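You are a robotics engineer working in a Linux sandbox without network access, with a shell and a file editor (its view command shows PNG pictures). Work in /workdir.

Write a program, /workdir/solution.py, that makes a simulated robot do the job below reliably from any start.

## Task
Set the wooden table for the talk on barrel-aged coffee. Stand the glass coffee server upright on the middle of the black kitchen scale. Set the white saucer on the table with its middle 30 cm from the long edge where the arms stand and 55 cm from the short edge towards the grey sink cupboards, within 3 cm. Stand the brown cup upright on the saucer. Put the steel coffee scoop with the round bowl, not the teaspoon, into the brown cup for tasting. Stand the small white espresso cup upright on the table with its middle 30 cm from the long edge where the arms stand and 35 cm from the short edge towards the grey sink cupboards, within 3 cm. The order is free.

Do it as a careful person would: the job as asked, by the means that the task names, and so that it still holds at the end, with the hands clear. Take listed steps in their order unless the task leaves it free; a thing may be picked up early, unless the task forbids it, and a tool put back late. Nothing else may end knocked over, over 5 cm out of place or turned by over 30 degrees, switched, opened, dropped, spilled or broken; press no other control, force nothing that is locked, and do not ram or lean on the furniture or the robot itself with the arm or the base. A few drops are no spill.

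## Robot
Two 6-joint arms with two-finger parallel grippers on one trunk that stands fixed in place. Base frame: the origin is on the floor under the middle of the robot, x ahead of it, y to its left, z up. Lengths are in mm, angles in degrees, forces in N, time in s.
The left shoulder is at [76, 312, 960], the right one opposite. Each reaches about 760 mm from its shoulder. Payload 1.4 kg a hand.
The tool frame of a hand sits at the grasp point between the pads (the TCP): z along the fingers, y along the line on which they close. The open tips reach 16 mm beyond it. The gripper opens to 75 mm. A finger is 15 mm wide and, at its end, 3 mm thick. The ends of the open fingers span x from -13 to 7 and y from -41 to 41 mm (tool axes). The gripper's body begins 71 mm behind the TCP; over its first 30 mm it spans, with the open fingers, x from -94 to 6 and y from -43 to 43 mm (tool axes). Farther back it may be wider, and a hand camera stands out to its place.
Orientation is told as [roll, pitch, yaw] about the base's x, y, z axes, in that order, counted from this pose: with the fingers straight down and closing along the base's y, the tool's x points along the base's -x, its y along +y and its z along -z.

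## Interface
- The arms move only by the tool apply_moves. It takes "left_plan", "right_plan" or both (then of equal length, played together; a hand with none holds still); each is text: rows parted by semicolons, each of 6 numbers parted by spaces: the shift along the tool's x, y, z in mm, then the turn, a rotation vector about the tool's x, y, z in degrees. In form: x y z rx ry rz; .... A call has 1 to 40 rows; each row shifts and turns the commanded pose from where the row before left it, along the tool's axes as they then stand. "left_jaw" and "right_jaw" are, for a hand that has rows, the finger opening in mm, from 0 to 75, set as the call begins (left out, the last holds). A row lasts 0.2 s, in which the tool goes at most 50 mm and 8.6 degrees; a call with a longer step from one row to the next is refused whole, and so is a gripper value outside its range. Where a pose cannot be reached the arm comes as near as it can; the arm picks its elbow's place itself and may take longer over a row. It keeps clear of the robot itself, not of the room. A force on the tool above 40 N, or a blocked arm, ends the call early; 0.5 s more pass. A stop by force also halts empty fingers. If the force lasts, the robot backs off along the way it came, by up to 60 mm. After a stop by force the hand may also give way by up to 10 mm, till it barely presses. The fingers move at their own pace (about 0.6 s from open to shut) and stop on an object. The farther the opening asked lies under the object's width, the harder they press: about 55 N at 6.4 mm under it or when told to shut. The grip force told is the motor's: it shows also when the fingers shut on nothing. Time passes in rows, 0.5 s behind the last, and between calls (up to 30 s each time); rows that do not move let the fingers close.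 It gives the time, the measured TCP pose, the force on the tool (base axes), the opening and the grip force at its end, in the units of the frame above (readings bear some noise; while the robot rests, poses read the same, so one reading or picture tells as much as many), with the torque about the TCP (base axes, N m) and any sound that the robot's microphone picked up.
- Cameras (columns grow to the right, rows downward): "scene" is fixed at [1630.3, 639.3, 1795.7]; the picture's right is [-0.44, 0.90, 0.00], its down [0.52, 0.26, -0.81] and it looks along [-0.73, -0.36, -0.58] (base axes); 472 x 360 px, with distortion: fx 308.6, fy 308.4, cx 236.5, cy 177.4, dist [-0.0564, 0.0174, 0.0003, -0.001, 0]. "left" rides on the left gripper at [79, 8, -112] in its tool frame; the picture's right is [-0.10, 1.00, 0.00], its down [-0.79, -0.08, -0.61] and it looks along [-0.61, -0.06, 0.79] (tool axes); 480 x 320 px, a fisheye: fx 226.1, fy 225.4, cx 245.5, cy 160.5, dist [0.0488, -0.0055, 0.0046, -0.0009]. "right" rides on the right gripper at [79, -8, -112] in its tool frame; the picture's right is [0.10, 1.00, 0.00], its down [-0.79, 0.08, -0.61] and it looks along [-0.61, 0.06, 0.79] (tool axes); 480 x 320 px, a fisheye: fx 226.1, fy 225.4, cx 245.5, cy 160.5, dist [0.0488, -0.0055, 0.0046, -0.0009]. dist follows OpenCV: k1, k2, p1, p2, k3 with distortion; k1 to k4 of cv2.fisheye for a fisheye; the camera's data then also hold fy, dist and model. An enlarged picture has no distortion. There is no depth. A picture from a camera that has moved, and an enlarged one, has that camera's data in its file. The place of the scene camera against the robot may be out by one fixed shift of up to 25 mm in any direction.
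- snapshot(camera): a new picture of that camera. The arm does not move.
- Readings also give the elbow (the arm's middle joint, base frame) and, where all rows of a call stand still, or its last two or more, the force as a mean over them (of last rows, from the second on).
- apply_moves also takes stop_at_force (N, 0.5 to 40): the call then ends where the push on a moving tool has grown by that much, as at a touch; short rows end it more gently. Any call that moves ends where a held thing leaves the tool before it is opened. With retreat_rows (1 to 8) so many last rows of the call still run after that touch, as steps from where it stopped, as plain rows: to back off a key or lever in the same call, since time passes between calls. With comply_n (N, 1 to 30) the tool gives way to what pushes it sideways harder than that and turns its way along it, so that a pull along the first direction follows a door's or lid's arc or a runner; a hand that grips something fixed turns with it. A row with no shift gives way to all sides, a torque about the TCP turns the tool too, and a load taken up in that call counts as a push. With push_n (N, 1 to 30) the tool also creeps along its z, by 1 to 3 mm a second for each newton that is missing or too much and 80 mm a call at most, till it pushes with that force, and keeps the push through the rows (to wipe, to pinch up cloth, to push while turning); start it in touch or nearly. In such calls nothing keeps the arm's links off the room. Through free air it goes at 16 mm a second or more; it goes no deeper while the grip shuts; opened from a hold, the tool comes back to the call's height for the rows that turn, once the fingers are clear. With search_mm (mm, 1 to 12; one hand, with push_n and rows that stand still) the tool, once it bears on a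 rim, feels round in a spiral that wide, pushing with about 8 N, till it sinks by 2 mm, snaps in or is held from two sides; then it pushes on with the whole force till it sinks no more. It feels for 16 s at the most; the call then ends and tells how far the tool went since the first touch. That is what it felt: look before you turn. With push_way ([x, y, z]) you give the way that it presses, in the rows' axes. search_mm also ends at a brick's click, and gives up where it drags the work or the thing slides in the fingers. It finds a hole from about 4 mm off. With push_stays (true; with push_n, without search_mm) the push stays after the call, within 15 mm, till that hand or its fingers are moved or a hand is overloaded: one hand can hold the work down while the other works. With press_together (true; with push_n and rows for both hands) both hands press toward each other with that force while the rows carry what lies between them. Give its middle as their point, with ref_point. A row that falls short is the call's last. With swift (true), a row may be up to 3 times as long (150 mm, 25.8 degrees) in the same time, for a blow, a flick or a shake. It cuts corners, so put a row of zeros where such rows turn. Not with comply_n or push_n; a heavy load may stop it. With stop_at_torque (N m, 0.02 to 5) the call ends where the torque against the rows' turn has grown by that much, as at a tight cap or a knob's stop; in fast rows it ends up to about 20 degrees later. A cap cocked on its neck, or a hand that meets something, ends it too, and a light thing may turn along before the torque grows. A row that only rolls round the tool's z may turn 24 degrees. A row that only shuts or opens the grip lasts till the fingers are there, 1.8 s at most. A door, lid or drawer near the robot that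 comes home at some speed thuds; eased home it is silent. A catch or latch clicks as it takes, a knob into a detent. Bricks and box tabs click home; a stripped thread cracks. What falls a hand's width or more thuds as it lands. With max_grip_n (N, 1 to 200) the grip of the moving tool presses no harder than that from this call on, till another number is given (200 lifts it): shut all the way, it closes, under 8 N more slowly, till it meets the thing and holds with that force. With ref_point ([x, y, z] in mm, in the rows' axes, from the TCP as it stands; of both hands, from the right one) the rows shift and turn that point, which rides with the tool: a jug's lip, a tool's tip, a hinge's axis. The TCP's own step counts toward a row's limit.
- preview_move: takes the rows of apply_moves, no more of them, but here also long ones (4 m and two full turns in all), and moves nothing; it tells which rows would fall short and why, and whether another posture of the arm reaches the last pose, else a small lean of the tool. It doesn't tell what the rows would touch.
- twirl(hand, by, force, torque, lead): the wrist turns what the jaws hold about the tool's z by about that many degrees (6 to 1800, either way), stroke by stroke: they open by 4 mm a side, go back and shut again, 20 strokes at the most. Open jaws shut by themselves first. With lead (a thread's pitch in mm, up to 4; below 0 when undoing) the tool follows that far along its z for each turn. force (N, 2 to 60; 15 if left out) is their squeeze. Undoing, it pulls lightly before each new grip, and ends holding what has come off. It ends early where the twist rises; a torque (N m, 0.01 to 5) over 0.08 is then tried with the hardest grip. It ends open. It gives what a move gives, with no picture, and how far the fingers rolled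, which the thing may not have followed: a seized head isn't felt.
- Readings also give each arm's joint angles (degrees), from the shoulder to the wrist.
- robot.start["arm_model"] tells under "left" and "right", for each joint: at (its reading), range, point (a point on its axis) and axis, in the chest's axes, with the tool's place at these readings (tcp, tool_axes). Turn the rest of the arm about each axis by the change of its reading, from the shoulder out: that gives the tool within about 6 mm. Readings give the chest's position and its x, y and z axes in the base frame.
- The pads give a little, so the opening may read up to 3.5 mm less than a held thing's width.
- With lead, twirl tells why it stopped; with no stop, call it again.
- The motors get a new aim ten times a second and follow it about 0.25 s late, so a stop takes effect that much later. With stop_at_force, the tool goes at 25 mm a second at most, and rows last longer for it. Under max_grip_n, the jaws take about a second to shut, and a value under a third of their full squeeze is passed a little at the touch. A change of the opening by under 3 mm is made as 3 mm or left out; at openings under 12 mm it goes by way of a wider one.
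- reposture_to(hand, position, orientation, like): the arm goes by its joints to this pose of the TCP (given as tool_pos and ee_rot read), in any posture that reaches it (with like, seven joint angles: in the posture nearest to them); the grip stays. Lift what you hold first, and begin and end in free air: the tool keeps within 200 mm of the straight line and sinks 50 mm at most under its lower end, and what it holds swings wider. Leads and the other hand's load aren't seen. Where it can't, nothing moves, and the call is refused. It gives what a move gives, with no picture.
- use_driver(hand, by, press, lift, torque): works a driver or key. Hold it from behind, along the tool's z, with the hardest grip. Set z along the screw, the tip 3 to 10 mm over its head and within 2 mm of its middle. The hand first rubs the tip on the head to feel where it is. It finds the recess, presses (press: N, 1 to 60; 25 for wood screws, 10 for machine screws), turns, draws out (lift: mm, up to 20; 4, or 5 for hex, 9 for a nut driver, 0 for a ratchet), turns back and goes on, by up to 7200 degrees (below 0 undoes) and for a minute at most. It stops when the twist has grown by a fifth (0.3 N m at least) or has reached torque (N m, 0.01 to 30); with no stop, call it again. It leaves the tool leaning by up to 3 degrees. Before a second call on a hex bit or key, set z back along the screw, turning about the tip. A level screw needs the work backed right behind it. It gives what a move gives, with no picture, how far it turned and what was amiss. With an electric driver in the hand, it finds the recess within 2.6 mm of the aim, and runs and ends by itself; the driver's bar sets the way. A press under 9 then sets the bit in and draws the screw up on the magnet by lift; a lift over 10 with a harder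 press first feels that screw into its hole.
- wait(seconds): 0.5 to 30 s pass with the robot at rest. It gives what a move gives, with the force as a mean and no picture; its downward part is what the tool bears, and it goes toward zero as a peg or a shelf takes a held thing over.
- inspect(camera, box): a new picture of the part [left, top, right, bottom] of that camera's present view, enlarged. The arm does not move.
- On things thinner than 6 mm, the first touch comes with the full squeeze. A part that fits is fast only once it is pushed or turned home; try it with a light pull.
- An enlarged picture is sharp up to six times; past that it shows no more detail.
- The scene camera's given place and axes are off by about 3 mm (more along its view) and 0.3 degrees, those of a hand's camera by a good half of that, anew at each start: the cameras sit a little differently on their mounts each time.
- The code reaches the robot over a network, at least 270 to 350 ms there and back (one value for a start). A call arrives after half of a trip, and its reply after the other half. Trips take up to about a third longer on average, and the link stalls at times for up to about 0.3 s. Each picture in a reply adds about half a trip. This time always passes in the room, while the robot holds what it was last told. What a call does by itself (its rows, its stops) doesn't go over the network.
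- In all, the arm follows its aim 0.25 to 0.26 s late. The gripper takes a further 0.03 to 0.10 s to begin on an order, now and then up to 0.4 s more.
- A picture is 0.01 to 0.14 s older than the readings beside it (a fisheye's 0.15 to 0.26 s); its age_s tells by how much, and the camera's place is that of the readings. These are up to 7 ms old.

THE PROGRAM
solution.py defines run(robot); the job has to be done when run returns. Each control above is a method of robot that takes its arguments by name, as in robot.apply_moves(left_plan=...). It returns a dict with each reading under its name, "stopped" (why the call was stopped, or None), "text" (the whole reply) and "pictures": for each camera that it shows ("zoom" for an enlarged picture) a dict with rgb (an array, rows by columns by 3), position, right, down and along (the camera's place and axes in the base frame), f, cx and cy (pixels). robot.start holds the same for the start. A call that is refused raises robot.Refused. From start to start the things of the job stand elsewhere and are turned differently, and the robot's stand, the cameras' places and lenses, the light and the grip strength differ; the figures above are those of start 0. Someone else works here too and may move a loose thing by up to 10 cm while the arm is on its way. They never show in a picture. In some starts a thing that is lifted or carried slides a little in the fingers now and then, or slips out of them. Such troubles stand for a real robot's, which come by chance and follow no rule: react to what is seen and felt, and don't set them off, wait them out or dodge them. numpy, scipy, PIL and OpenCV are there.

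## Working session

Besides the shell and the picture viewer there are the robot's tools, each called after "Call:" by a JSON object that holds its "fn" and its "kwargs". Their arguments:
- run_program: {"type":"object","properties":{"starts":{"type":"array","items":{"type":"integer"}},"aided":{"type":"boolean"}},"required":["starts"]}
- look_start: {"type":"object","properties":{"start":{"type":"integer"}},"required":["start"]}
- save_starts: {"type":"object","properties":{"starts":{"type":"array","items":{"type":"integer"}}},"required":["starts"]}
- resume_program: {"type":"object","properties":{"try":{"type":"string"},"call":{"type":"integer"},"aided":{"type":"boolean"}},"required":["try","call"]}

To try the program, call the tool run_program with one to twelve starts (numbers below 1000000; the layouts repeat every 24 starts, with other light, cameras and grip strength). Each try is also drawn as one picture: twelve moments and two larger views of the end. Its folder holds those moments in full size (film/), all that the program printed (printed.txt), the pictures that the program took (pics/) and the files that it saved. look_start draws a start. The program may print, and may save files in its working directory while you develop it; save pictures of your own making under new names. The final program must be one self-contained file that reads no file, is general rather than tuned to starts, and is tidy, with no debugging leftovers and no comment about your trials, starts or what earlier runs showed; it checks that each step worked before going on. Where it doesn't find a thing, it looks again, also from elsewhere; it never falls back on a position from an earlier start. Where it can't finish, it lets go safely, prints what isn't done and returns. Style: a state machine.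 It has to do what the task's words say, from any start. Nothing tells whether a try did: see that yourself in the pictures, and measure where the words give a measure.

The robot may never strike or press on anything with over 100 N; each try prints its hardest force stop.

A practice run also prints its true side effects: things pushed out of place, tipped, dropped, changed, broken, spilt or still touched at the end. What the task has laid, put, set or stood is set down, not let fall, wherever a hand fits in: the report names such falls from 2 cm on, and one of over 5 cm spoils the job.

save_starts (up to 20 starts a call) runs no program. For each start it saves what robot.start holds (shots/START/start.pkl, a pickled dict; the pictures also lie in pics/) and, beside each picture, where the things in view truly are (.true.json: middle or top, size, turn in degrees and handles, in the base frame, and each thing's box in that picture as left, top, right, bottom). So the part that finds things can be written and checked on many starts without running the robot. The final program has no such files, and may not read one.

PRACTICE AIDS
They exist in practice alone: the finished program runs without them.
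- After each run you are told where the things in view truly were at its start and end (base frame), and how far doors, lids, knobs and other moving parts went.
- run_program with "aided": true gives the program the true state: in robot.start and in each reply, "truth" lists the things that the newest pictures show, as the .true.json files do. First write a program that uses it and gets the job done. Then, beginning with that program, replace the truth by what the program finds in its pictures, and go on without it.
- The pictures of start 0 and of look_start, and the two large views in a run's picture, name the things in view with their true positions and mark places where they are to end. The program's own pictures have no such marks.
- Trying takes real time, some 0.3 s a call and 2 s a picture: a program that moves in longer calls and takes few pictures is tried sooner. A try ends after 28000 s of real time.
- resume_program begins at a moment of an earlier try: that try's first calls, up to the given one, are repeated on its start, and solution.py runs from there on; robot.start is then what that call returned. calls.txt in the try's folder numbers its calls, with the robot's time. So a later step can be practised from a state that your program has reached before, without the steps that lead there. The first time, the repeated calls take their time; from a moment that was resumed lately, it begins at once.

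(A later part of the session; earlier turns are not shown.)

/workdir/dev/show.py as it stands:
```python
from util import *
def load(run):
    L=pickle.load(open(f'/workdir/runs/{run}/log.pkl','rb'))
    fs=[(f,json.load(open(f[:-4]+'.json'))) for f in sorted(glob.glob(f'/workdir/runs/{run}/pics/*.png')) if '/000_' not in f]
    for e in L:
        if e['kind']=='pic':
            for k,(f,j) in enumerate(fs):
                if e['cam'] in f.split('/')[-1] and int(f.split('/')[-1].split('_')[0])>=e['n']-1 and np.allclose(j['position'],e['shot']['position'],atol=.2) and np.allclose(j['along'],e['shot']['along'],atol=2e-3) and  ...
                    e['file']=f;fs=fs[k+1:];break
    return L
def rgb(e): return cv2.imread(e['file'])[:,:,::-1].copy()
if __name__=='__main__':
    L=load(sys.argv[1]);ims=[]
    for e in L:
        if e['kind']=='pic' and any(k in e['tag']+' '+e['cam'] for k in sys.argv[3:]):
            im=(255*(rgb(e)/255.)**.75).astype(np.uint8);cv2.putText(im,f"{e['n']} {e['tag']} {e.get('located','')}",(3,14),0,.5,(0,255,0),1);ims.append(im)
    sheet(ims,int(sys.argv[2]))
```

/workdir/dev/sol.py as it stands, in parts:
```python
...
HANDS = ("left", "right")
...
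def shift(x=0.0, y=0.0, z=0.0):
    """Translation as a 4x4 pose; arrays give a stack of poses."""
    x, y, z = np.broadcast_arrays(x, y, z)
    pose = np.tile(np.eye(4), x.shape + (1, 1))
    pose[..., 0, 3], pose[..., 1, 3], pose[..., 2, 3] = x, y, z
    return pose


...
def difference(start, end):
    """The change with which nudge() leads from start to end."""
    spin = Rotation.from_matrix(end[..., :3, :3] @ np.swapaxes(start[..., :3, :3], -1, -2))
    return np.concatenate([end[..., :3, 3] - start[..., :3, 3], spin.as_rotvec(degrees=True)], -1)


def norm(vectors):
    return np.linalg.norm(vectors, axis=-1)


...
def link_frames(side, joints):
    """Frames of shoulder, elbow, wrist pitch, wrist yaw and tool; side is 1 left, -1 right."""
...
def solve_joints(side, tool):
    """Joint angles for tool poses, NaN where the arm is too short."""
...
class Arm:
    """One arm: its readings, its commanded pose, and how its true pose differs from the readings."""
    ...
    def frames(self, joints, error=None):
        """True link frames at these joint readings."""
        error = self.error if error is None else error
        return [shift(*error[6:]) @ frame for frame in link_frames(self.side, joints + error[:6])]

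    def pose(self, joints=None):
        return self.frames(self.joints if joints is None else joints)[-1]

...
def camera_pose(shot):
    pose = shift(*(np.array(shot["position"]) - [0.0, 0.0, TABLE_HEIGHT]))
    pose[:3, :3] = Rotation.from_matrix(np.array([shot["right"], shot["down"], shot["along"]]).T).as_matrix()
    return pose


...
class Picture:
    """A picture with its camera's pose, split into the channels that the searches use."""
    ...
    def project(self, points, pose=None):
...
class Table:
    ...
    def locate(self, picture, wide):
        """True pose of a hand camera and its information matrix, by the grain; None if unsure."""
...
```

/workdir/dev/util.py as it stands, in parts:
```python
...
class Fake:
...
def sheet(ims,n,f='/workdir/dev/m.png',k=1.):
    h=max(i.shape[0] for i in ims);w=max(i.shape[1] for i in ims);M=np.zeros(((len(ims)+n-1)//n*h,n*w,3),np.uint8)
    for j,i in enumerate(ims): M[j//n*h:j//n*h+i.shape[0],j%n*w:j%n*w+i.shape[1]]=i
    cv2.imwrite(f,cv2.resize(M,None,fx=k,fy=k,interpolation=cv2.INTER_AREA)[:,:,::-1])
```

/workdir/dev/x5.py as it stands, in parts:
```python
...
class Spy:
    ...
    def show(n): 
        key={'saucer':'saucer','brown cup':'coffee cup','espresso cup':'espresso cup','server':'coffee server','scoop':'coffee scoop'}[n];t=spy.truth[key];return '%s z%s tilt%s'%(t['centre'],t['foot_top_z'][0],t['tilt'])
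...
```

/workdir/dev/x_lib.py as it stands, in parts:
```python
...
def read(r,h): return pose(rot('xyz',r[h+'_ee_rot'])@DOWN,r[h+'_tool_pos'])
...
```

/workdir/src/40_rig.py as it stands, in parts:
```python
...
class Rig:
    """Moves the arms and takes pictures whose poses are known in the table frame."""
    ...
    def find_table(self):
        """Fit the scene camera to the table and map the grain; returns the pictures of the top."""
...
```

View /workdir/dev/m.png

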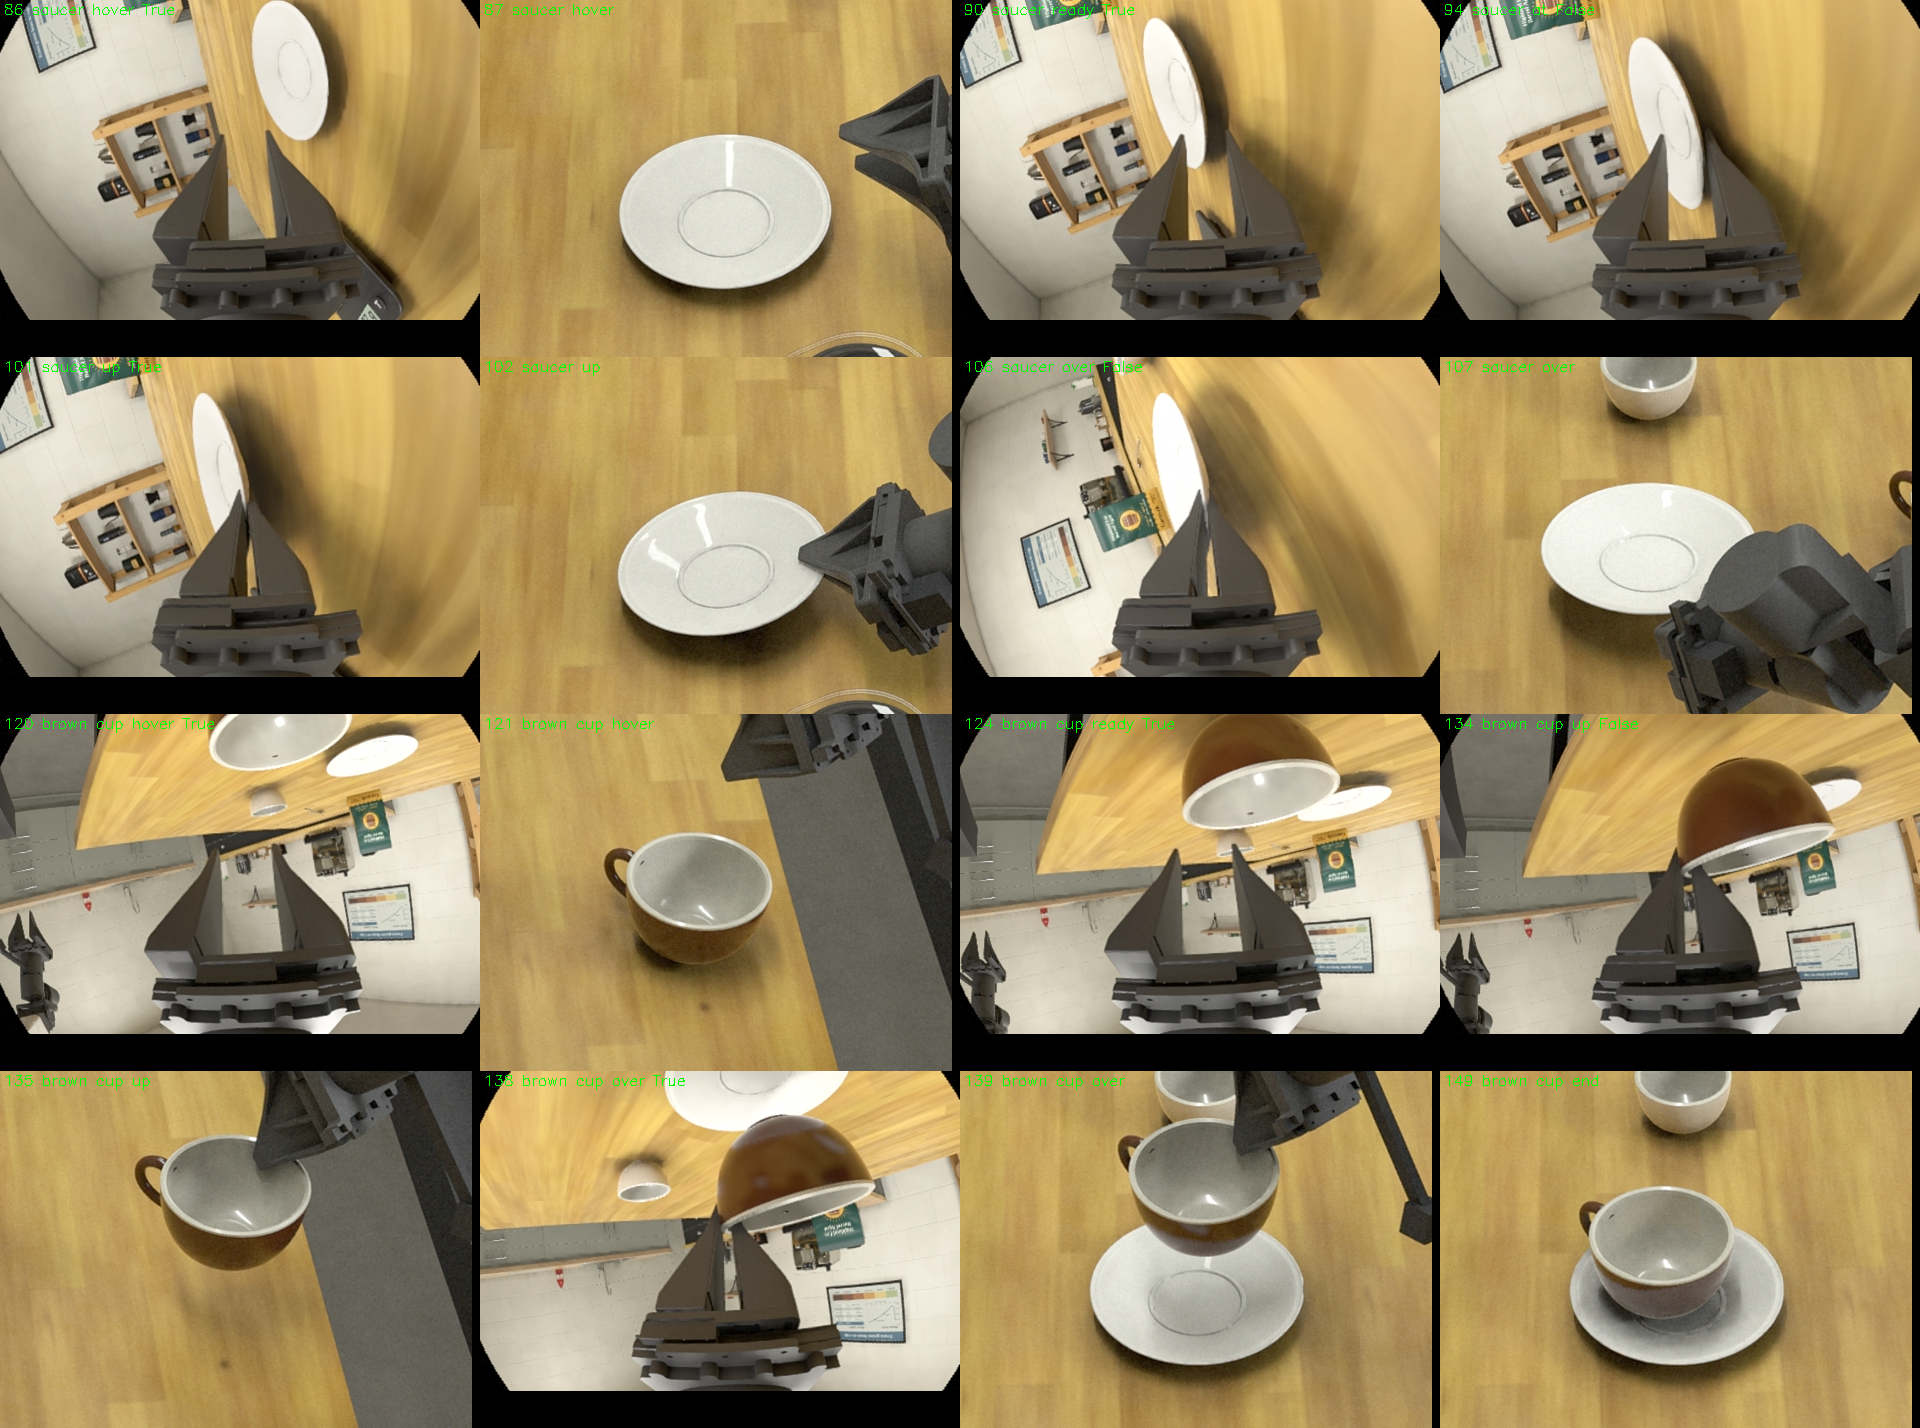

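```bash
cd /workdir && cat > dev/t11.py <<'E'
from show import *
KEY={'saucer':'saucer','brown cup':'coffee cup','espresso cup':'espresso cup','server':'coffee server','scoop':'coffee scoop'}
for run in sys.argv[1:]:
  L=load(run);corner=[e for e in L if e['kind']=='table'][0]['corner']
  for e in L:
    if e['kind']=='plan':N=e['name'];print(N)
    if e['kind']=='move': mv=e
    if e['kind']=='pic' and e['tag'].split()[-1] in('shut','up','over','down') and e['cam']=='zoom':
        t=e['truth'][KEY[N]];o=corner-(np.array(e['truth']['tasting table']['top'][:2])-[500,600]);c=np.array(t['centre'])+[o[0],o[1],-900]
        side=1 if mv['hand']=='left' else -1
        if e['tag'].endswith('shut'):err=last['error'];T0=shift(*err[6:])@link_frames(side,mv['joints']+err[:6])[-1];h=np.linalg.inv(T0)@np.r_[c,1]
        Tc=shift(*err[6:])@link_frames(side,mv['joints']+err[:6])[-1];Tl=shift(*last['error'][6:])@link_frames(side,mv['joints']+last['error'][:6])[-1]
        print('  %-6s'%e['tag'].split()[-1],'true-const',c-(Tc@h)[:3],' true-ekf',c-(Tl@h)[:3],last['located'],'q',mv['joints'],'dq',np.sign(np.round(mv['joints']-mv['before'],1)).astype(int))
    if e['kind']=='pic' and e['cam']!='zoom': last=e
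E
python3 dev/t11.py 008_start15 008_start12; python3 - <<'E'
import sys;sys.path.insert(0,'/workdir/dev')
from show import *
L=load('008_start15');st=pickle.load(open('/workdir/shots/15/start.pkl','rb'))
class R:start=st
A={h:Arm(R,h) for h in HANDS}
print([round(float(norm(difference(link_frames(A[e['cam']].side,e['joints'])[-1]@A[e['cam']].mount,camera_pose(e['shot']))[:3])),1) for e in L if e['kind']=='pic' and e['cam']!='zoom'])
print([e for e in L if e['kind']=='pic' and e['tag']=='brown cup ready'][0]['truth']['coffee cup'])
E
```

```text
espresso cup
  shut   true-const [ 0.  0. -0.]  true-ekf [ 0.  0. -0.] True q [ 16.4 -18.4  41.4  34.7   4.9 -34. ] dq [0 0 0 0 0 0]
  up     true-const [ 0.3 -0.2 -0.1]  true-ekf [ 1.3 -2.7  0.2] True q [ 14.8 -19.8  37.1  40.7   6.4 -35.7] dq [-1 -1 -1  1  1 -1]
  over   true-const [ 2.9 -5.7 -2.2]  true-ekf [0.1 3.6 0.6] True q [ 20.8  43.9 -40.1  52.9   2.2 -28. ] dq [ 1  1 -1  0  0  1]
  down   true-const [ 3.  -4.9 -2.9]  true-ekf [-0.2  4.5 -0. ] True q [ 23.2  43.3 -33.   45.6  -0.2 -25.6] dq [-1 -1  1 -1  1 -1]
server
  shut   true-const [ 0.  0. -0.]  true-ekf [ 0.  0. -0.] True q [ 14.1 -32.3  52.9  27.1 -33.1  32.4] dq [0 0 0 0 0 0]
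  up     true-const [-15.4   6.8 -31.7]  true-ekf [ -8.9  11.2 -34.7] True q [ 14.4 -31.7  38.5  41.6 -33.   32.6] dq [ 1 -1 -1 -1 -1  0]
  over   true-const [-16.5   9.4 -34.3]  true-ekf [-18.    9.9 -28.7] True q [ 27.   35.5 -35.1  55.1 -41.8  45.6] dq [-1  1 -1  1 -1  0]
  down   true-const [ -5.6   4.1 -10.7]  true-ekf [-6.9  4.6 -5.4] True q [ 27.6  31.3 -18.1  40.7 -42.6  45.7] dq [ 1 -1  1  1  1 -1]
saucer
  shut   true-const [ 0.  0. -0.]  true-ekf [ 0.  0. -0.] True q [ -7.8  34.1  14.4 -17.2  -0.8 -87.1] dq [ 0  0  0  0 -1  0]
  up     true-const [-0.4 -0.7 -1.4]  true-ekf [ 1.6  3.  -7.7] True q [ -7.   31.6  12.5 -10.6  -0.6 -85.7] dq [ 1 -1 -1  1  1  1]
  over   true-const [ 3.   3.4 -1.4]  true-ekf [ 5.9  6.5 -7.6] False q [ -4.2  36.7   1.2   3.7 -41.4 -58.6] dq [-1  1  0 -1 -1  1]
  down   true-const [ 4.1  2.7 -1. ]  true-ekf [ 6.7  5.9 -7.2] False q [ -4.3  39.6   2.7  -1.8 -41.4 -58.7] dq [ 0 -1  1 -1  0 -1]
brown cup
  shut   true-const [ 0. -0.  0.]  true-ekf [ 0. -0.  0.] True q [-44.5  -0.1  31.   14.9   7.1   6.5] dq [0 0 0 0 0 0]
  up     true-const [-1.8  1.1 -1.7]  true-ekf [-1.8  1.1 -1.7] False q [-45.2  -1.9  19.2  30.6   7.5   5.8] dq [ 0 -1 -1  1  1 -1]
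  over   true-const [-5.9 -3.  -0.5]  true-ekf [ 1.  -4.9 -4.2] True q [-23.2  44.3 -47.8  50.5 -11.2  23. ] dq [ 1  1 -1 -1 -1  0]
  down   true-const [-3.  -3.3  1.9]  true-ekf [ 2.2 -4.7 -1.7] True q [-23.3  42.1 -27.3  29.6 -10.9  24. ] dq [ 1 -1  1 -1  0  1]
scoop
  shut   true-const [-0.  0.  0.]  true-ekf [-0.  0.  0.] True q [ 26.5  12.3  13.8  54.7   9.2 -28.7] dq [0 0 0 0 0 0]
  up     true-const [-0.7  1.4 -1. ]  true-ekf [-0.3  2.8 -0.2] True q [ 26.4  11.3   9.4  60.9   9.9 -29.4] dq [ 0 -1 -1  1  1 -1]
  over   true-const [ 2.7  4.1 -1. ]  true-ekf [ 3.3 -0.6 -0.8] True q [-19.7  35.5 -28.7  37.6 -16.1 -97.2] dq [-1  1  1 -1 -1  0]
  down   true-const [ 2.1  2.7 -0.7]  true-ekf [ 2.4 -1.9 -0.5] True q [-20.3  35.9 -12.   20.  -16.3 -98. ] dq [1 1 0 1 1 1]
espresso cup
  shut   true-const [-0.  0.  0.]  true-ekf [-0.  0.  0.] True q [  7.1  -7.8  39.   22.9  33.9 -52.4] dq [0 0 0 0 0 0]
  up     true-const [-0.6  0.1  1.6]  true-ekf [-4.1  2.   5.1] True q [  8.1 -10.5  35.7  27.8  31.  -49.4] dq [ 1 -1 -1 -1 -1  1]
  over   true-const [-4.2  5.6  2.3]  true-ekf [-3.3 -2.3 -0.3] True q [ 21.2  50.5 -46.8  42.4  20.1 -35.3] dq [ 0 -1  1 -1  0 -1]
  down   true-const [-3.6  9.7  1.7]  true-ekf [-2.5  1.9 -0.6] True q [ 19.8  49.2 -36.4  32.5  22.1 -38.3] dq [-1 -1  1 -1  1 -1]
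server
  shut   true-const [0. 0. 0.]  true-ekf [0. 0. 0.] True q [-16.3  24.6  -3.5  50.9  50.7 -72. ] dq [0 0 0 0 0 0]
  up     true-const [-11.5  -0.  -14. ]  true-ekf [-10.   -1.3 -18.1] True q [-16.   25.   -6.7  51.2  51.6 -71.9] dq [ 0  0 -1  1 -1 -1]
  over   true-const [-207.8 -150.   -24.7]  true-ekf [-204.8 -155.2  -22.6] True q [ 10.1  48.6 -41.7  31.5   0.2 -10.9] dq [-1  1 -1  1 -1  1]
  down   true-const [-207.  -146.1    2.8]  true-ekf [-204.1 -151.3    4.9] True q [ 10.   47.  -32.7  24.2  -0.8 -10.5] dq [-1 -1  1 -1  1  0]
[0.3, 0.6, 0.7, 0.4, 0.6, 0.3, 0.7, 0.2, 0.3, 0.4, 0.4, 0.7, 0.6, 0.5, 0.5, 0.8, 0.4, 0.8, 0.8, 0.7, 0.7, 0.6, 0.7, 1.0, 0.8, 0.5, 1.0, 0.7, 0.5, 1.1, 0.8, 0.9, 0.6, 1.2, 0.7, 0.7, 0.4, 0.7, 0.7, 0.8, 0.4, 0.5, 0.8, 1.2]
{'name': 'coffee cup', 'centre': [391.0, 53.0, 929.0], 'size': [125.0, 99.0, 59.0], 'yaw': 139.0, 'tilt': 0, 'foot_top_z': [900.0, 959.0], 'handles': [[434.0, 16.0, 934.0]]}
```

```bash
cd /workdir && cat >> dev/show.py <<'E'
def shot_of(f):
    j=json.load(open(f[:-4]+'.json'));j['rgb']=cv2.imread(f)[:,:,::-1].copy();return j
def rebuild(run):
    """Rig with table and map from a run's folder, and its log."""
    L=load(run);fs=sorted(glob.glob(f'/workdir/runs/{run}/pics/*.png'));s=int(run.split('start')[1])
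    fs=[f for f in fs if '/000_' not in f];over=shot_of(fs[0]);tiles=[]
    for f in fs[1:]:
        if 'zoom' not in f:break
        tiles.append(shot_of(f))
    st=[e for e in L if e['kind']=='start'];st=st[0]['start'] if st else pickle.load(open(f'/workdir/shots/{s}/start.pkl','rb'))
    rig=Rig(Fake(dict(start=st,over=over,tiles=tiles,hands=[])));rig.scan=lambda *a:[Picture(t,rig.table.camera) for t in tiles]
    rig.tiles=rig.find_table()
    for e in L:
        if e['kind']=='pic': e['shot']=dict(e['shot'],rgb=rgb(e))
    return rig,L
E
python3 - <<'E'
s=open('/workdir/dev/show.py').read()
a=s.index("if __name__");b=s.index("def shot_of")
open('/workdir/dev/show.py','w').write(s[:a]+s[b:]+s[a:b])
E
cat > dev/t12.py <<'E'
from show import *
from scipy.optimize import least_squares
for run in sys.argv[1:]:
    rig,L=rebuild(run)
    for arm in rig.arms:
        M=[]
        for e in L:
            if e['kind']=='pic' and e['cam']==arm.hand:
                p=Picture(e['shot'],e['pose']);fit=rig.table.locate(p,False)
                if fit is None:continue
                q=solve_joints(arm.side,camera_pose(e['shot'])@np.linalg.inv(arm.mount));M.append((e['tag'],q,*fit))
        def model(x,q): return arm.frames(q,x[:9])[-1]@arm.mount
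        floor=np.diag(np.array([1,1,1,.2,.2,.2])**2)
        W=[np.linalg.cholesky(np.linalg.inv(4*np.linalg.inv(m[3])+floor)).T for m in M]
        good=[not any(k in m[0] for k in('server up','server over')) for m in M]
        def res(x): return np.concatenate([w@difference(model(x,m[1]),m[2]) for w,m,g in zip(W,M,good) if g]+[x[:9]/[1,1,1,3,3,4,15,15,5]])
        x=least_squares(res,np.zeros(9),loss='soft_l1').x;print(run,arm.hand,x)
        for w,m in zip(W,M):
            d=difference(model(x,m[1]),m[2]);print('  %-20s'%m[0],d,'sd',np.sqrt(np.diag(np.linalg.inv(m[3]))).round(2).tolist(),'chi %.1f'%norm(w@d))
E
python3 dev/t12.py 008_start15 008_start12
```

```text
008_start15 left [ 0.1  0.3 -0.4 -3.2 -0.8 -3.4 -8.8 -1.7 -0.1]
  overview             [-0.6  0.8  0.3 -0.  -0.3  0.1] sd [0.31, 0.72, 0.48, 0.07, 0.07, 0.07] chi 1.7
  overview             [-1.4  0.1 -3.   0.2 -0.9  0.2] sd [0.65, 1.24, 1.03, 0.13, 0.1, 0.14] chi 3.5
  server ready         [-6.2  0.   7.4 -0.5  0.8  0.5] sd [2.1, 9.21, 3.82, 1.04, 0.68, 1.82] chi 2.2
  server at            [-2.8  1.  -0.8 -0.5 -0.7  0.1] sd [1.38, 4.03, 1.49, 0.43, 0.29, 1.02] chi 2.6
  server shut          [-4.5 -1.8  0.5 -0.4 -0.5  0.4] sd [1.4, 4.07, 1.52, 0.43, 0.29, 1.03] chi 2.9
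  server up            [-10.7  -0.2  25.1  -0.7   3.6  -1.3] sd [2.46, 5.84, 3.39, 0.64, 0.64, 0.87] chi 8.2
  server over          [-3.5 -5.7 -0.9 -0.4 -0.   1. ] sd [1.1, 1.44, 1.05, 0.19, 0.2, 0.22] chi 4.4
  server open          [ 0.9  0.7 -2.3 -0.6 -0.5  0. ] sd [1.43, 1.95, 1.23, 0.36, 0.37, 0.45] chi 1.7
  server left          [-2.6 -7.1 -1.8 -0.1 -0.5  0.8] sd [1.61, 1.88, 1.44, 0.17, 0.28, 0.28] chi 3.0
  saucer hover         [ 2.4 -8.  -0.3  1.4  0.5  1.2] sd [1.39, 2.57, 1.9, 0.64, 0.4, 0.43] chi 2.0
  saucer ready         [ 2.1 25.5 -0.2 -1.1  0.5 -3.6] sd [2.46, 5.45, 4.42, 1.36, 1.81, 1.27] chi 4.4
  saucer shut          [  4.7 -13.2   5.3  -0.7   3.3   2.1] sd [2.53, 4.22, 3.79, 1.41, 1.26, 1.65] chi 3.1
  saucer up            [-4.3 -6.5  2.2  0.8 -1.   0.7] sd [2.77, 4.33, 4.07, 1.41, 1.46, 1.1] chi 2.4
  saucer left          [-1.6 -8.  10.9 -1.3  1.7  1. ] sd [1.68, 6.0, 4.69, 0.98, 1.17, 1.14] chi 4.2
  brown cup hover      [-7.1 -9.4 -1.4  2.1 -3.   0.6] sd [1.72, 2.15, 2.62, 0.27, 0.38, 0.37] chi 11.4
  brown cup ready      [ 10.6  -5.1 -19.7  -3.6   0.6  -0.8] sd [3.71, 5.55, 3.79, 1.14, 0.95, 1.42] chi 13.4
  brown cup at         [ 0.3 -0.5 -3.5  0.1 -1.3  0.2] sd [1.48, 1.8, 1.52, 0.33, 0.38, 0.55] chi 2.7
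  brown cup shut       [ 3.1 -3.  -8.4 -0.6 -2.3 -0.5] sd [1.72, 2.01, 1.59, 0.35, 0.4, 0.61] chi 4.3
  brown cup over       [-2.  -3.9  0.6  0.5 -0.1  0.1] sd [1.04, 1.28, 1.24, 0.23, 0.22, 0.21] chi 2.0
  brown cup open       [-1.4  3.4 -2.1 -0.6 -0.4  0.2] sd [1.27, 1.55, 1.9, 0.53, 0.36, 0.38] chi 1.5
  brown cup left       [-1.2 -0.9  0.1  0.3 -0.3  0.5] sd [0.76, 0.9, 1.06, 0.17, 0.13, 0.15] chi 2.1
  scoop hover          [-0.7  0.6  0.4 -0.3 -0.2  0.1] sd [0.33, 0.64, 0.78, 0.09, 0.12, 0.09] chi 1.7
  scoop ready          [ 0.2  0.5 -3.2  0.1 -0.7  0.5] sd [0.53, 0.91, 1.32, 0.18, 0.27, 0.16] chi 2.1
  scoop at             [ 0.2  2.8  0.7 -0.5  0.  -1.2] sd [0.72, 1.82, 1.82, 0.4, 0.46, 0.39] chi 2.0
  scoop shut           [ 0.1  4.  -2.8 -0.7 -0.9 -0.6] sd [0.77, 1.85, 1.83, 0.42, 0.45, 0.4] chi 1.6
  scoop up             [ 0.9 -1.6 -4.9  0.2 -1.   0.3] sd [0.69, 1.27, 1.46, 0.25, 0.34, 0.23] chi 2.1
  scoop over           [ 0.4  2.3 -1.7  0.2 -0.   0.1] sd [0.3, 0.71, 0.52, 0.1, 0.08, 0.06] chi 2.6
  scoop open           [-0.1  0.7  0.1  0.3  0.1 -0.1] sd [0.23, 0.75, 0.56, 0.1, 0.08, 0.11] chi 1.6
  scoop left           [ 0.1 -0.7 -0.8  0.2  0.2 -0.1] sd [0.33, 0.74, 0.65, 0.08, 0.09, 0.08] chi 1.7
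008_start15 right [-0.8  0.2  0.2  0.8  1.9  0.2  6.9 -4.2 -0.6]
  overview             [-0.  -2.6  0.3  0.  -0.1 -0.1] sd [0.35, 0.83, 0.76, 0.08, 0.09, 0.09] chi 2.0
  overview             [ 0.9  0.9  0.1  0.3 -0.5  0.1] sd [0.25, 0.74, 0.64, 0.07, 0.07, 0.07] chi 2.9
  espresso cup hover   [ 0.3 -2.8 -0.9  0.1 -0.   0. ] sd [0.37, 0.89, 0.65, 0.09, 0.1, 0.14] chi 1.9
  espresso cup ready   [ 0.1 -0.4 -0.1 -0.1 -0.1 -0.1] sd [0.37, 0.82, 0.64, 0.1, 0.11, 0.14] chi 0.8
  espresso cup at      [-1.7  6.9  1.3 -1.1  0.  -1.4] sd [0.74, 1.79, 1.7, 0.33, 0.39, 0.36] chi 2.1
  espresso cup shut    [-0.8  8.6  3.9 -1.2  0.7 -1.5] sd [0.95, 1.63, 2.1, 0.31, 0.49, 0.4] chi 3.0
  espresso cup up      [-3.2 13.3  3.6 -1.7  0.5 -1.9] sd [0.67, 1.18, 1.22, 0.21, 0.23, 0.24] chi 5.3
  espresso cup over    [ 1.2 -2.1  0.6  0.1  0.3  0.2] sd [0.53, 0.7, 0.81, 0.17, 0.18, 0.15] chi 1.6
  espresso cup open    [ 1.4 -1.1 -0.4  0.2  0.2  0.6] sd [0.87, 1.26, 1.38, 0.34, 0.36, 0.33] chi 1.0
  espresso cup left    [-0.7  0.  -0.8 -0.1  0.1 -0. ] sd [0.39, 0.48, 0.47, 0.06, 0.07, 0.07] chi 1.2
008_start12 left [ -0.3   0.9  -0.6  -4.4   0.3   1.1 -23.7   7.    4. ]
  overview             [-1.1  4.7 -0.9 -0.3 -0.4 -0.2] sd [0.34, 0.72, 0.54, 0.06, 0.08, 0.06] chi 3.3
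  overview             [ 1.2  4.4 -2.2 -0.  -0.6  0.3] sd [0.47, 1.45, 1.09, 0.14, 0.12, 0.14] chi 4.3
  server hover         [-1.9 -1.5 -1.4 -1.1 -1.6  0.5] sd [2.58, 3.76, 3.47, 0.68, 0.46, 0.64] chi 2.6
  server ready         [ 3.  -1.9  1.4 -0.   0.4  0.4] sd [2.08, 3.53, 1.82, 0.56, 0.44, 0.85] chi 1.4
  server at            [ -9.6 -11.4  24.2   1.1   4.7   1.7] sd [2.28, 3.72, 2.64, 0.64, 0.58, 0.9] chi 8.3
  server shut          [-7.1 -3.  14.6 -0.   2.9 -0. ] sd [1.62, 3.29, 1.56, 0.49, 0.4, 0.82] chi 6.7
  server up            [-2.5 -6.9 25.5  0.2  5.8  1.5] sd [2.76, 4.13, 2.92, 0.71, 0.79, 0.98] chi 8.3
  server over          [-0.3 -9.   5.2  0.5  1.3  1.9] sd [5.12, 6.72, 7.2, 0.99, 1.12, 1.76] chi 2.2
  server open          [-2.   6.4  5.4 -1.3  1.3 -1.7] sd [5.54, 3.19, 5.79, 0.59, 1.01, 1.04] chi 1.5
  server left          [-0.3  3.3 -1.1 -0.2  0.  -0.2] sd [0.97, 2.08, 1.09, 0.14, 0.17, 0.27] chi 1.5
008_start12 right [ 0.1  0.4  0.1 -1.6 -0.9  1.8 -5.5  5.  -0.7]
  overview             [-1.8  3.1  2.2 -0.5 -0.1 -0.2] sd [0.3, 0.94, 0.73, 0.09, 0.08, 0.09] chi 2.6
  overview             [-0.5  2.7  2.   0.3 -0.1  0.1] sd [0.31, 0.74, 0.93, 0.09, 0.09, 0.09] chi 3.3
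  espresso cup hover   [ 0.6  2.5  2.  -0.2  0.6 -0.1] sd [2.95, 3.3, 2.37, 0.48, 0.36, 0.68] chi 2.0
  espresso cup ready   [ 1.9 -7.9 -9.7  2.6 -1.6  1.8] sd [1.56, 2.25, 2.05, 0.51, 0.49, 0.62] chi 4.9
  espresso cup at      [ 4.2 -3.6 -2.8  1.  -0.5  1.5] sd [1.27, 1.39, 1.31, 0.28, 0.31, 0.46] chi 2.6
  espresso cup shut    [  5.1 -18.   -0.6   2.    0.1   5.5] sd [1.49, 2.06, 1.69, 0.32, 0.39, 0.57] chi 6.8
  espresso cup up      [ 10.   -5.6 -15.5   1.4  -2.8   2.5] sd [2.0, 2.22, 2.47, 0.41, 0.58, 0.69] chi 6.2
  espresso cup over    [ 2.5  2.5  1.9 -1.   0.5 -0.4] sd [1.57, 1.46, 1.15, 0.4, 0.3, 0.44] chi 2.2
  espresso cup open    [ 0.8  6.6  1.1 -0.7  0.1 -0.5] sd [1.13, 1.39, 0.92, 0.33, 0.22, 0.41] chi 2.6
  espresso cup left    [ 0.4  3.6  1.1 -0.4  0.4 -0. ] sd [0.73, 0.78, 0.76, 0.14, 0.12, 0.13] chi 3.0
```

```bash
cd /workdir && cat > dev/t13.py <<'E'
from show import *
rig,L=rebuild('008_start15');arm=rig.arms[0]
def rect(p,origin,u,v,ur,vr,k=5,gamma=.55):
    U,V=np.meshgrid(np.arange(*ur,1/k),np.arange(*vr,1/k))
    px=p.project(origin+U[...,None]*u+V[...,None]*v)
    im=cv2.remap((255*(p.shot['rgb']/255.)**gamma).astype(np.uint8),px,None,cv2.INTER_CUBIC)
    for a in range(-200,200,10):
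        if ur[0]<a<ur[1]: x=int((a-ur[0])*k);im[:,x]=im[:,x]*.6+np.array([0,100,0]);cv2.putText(im,str(a),(x,10),0,.33,(255,0,0),1)
        if vr[0]<a<vr[1]: y=int((a-vr[0])*k);im[y]=im[y]*.6+np.array([0,100,0]);cv2.putText(im,str(a),(0,y),0,.33,(255,0,0),1)
    return im
if __name__=='__main__':
    P={(e['tag'],e['cam']):e for e in L if e['kind']=='pic'}
    e=P['brown cup ready','left'];print(e['gap']);p=Picture(e['shot'],arm.mount)
    ims=[rect(p,np.array([6,0,0.]),np.array([0,1,0.]),np.array([0,0,1.]),(-65,65),(-100,25))]
    err=np.array([0.1,0.3,-0.4,-3.2,-0.8,-3.4,-8.8,-1.7,-0.1])
    for tag in('server shut','saucer up'):
        T=arm.frames(P[tag,'left']['joints'],err)[-1];z=P[tag,'zoom'];p=Picture(z['shot'],np.linalg.inv(T)@rig.table.camera);print(p.pose[:3,3])
        ims.append(rect(p,np.array([0,np.sign(p.pose[1,3])*6,0.]),np.array([1,0,0.]),np.array([0,0,1.]),(-100,30),(-100,25)))
    sheet(ims,3)
E
python3 dev/t13.py
```

```text
34.3
[-686.3  873.8 -614.4]
[-914.1 -772.8 -566.2]
```

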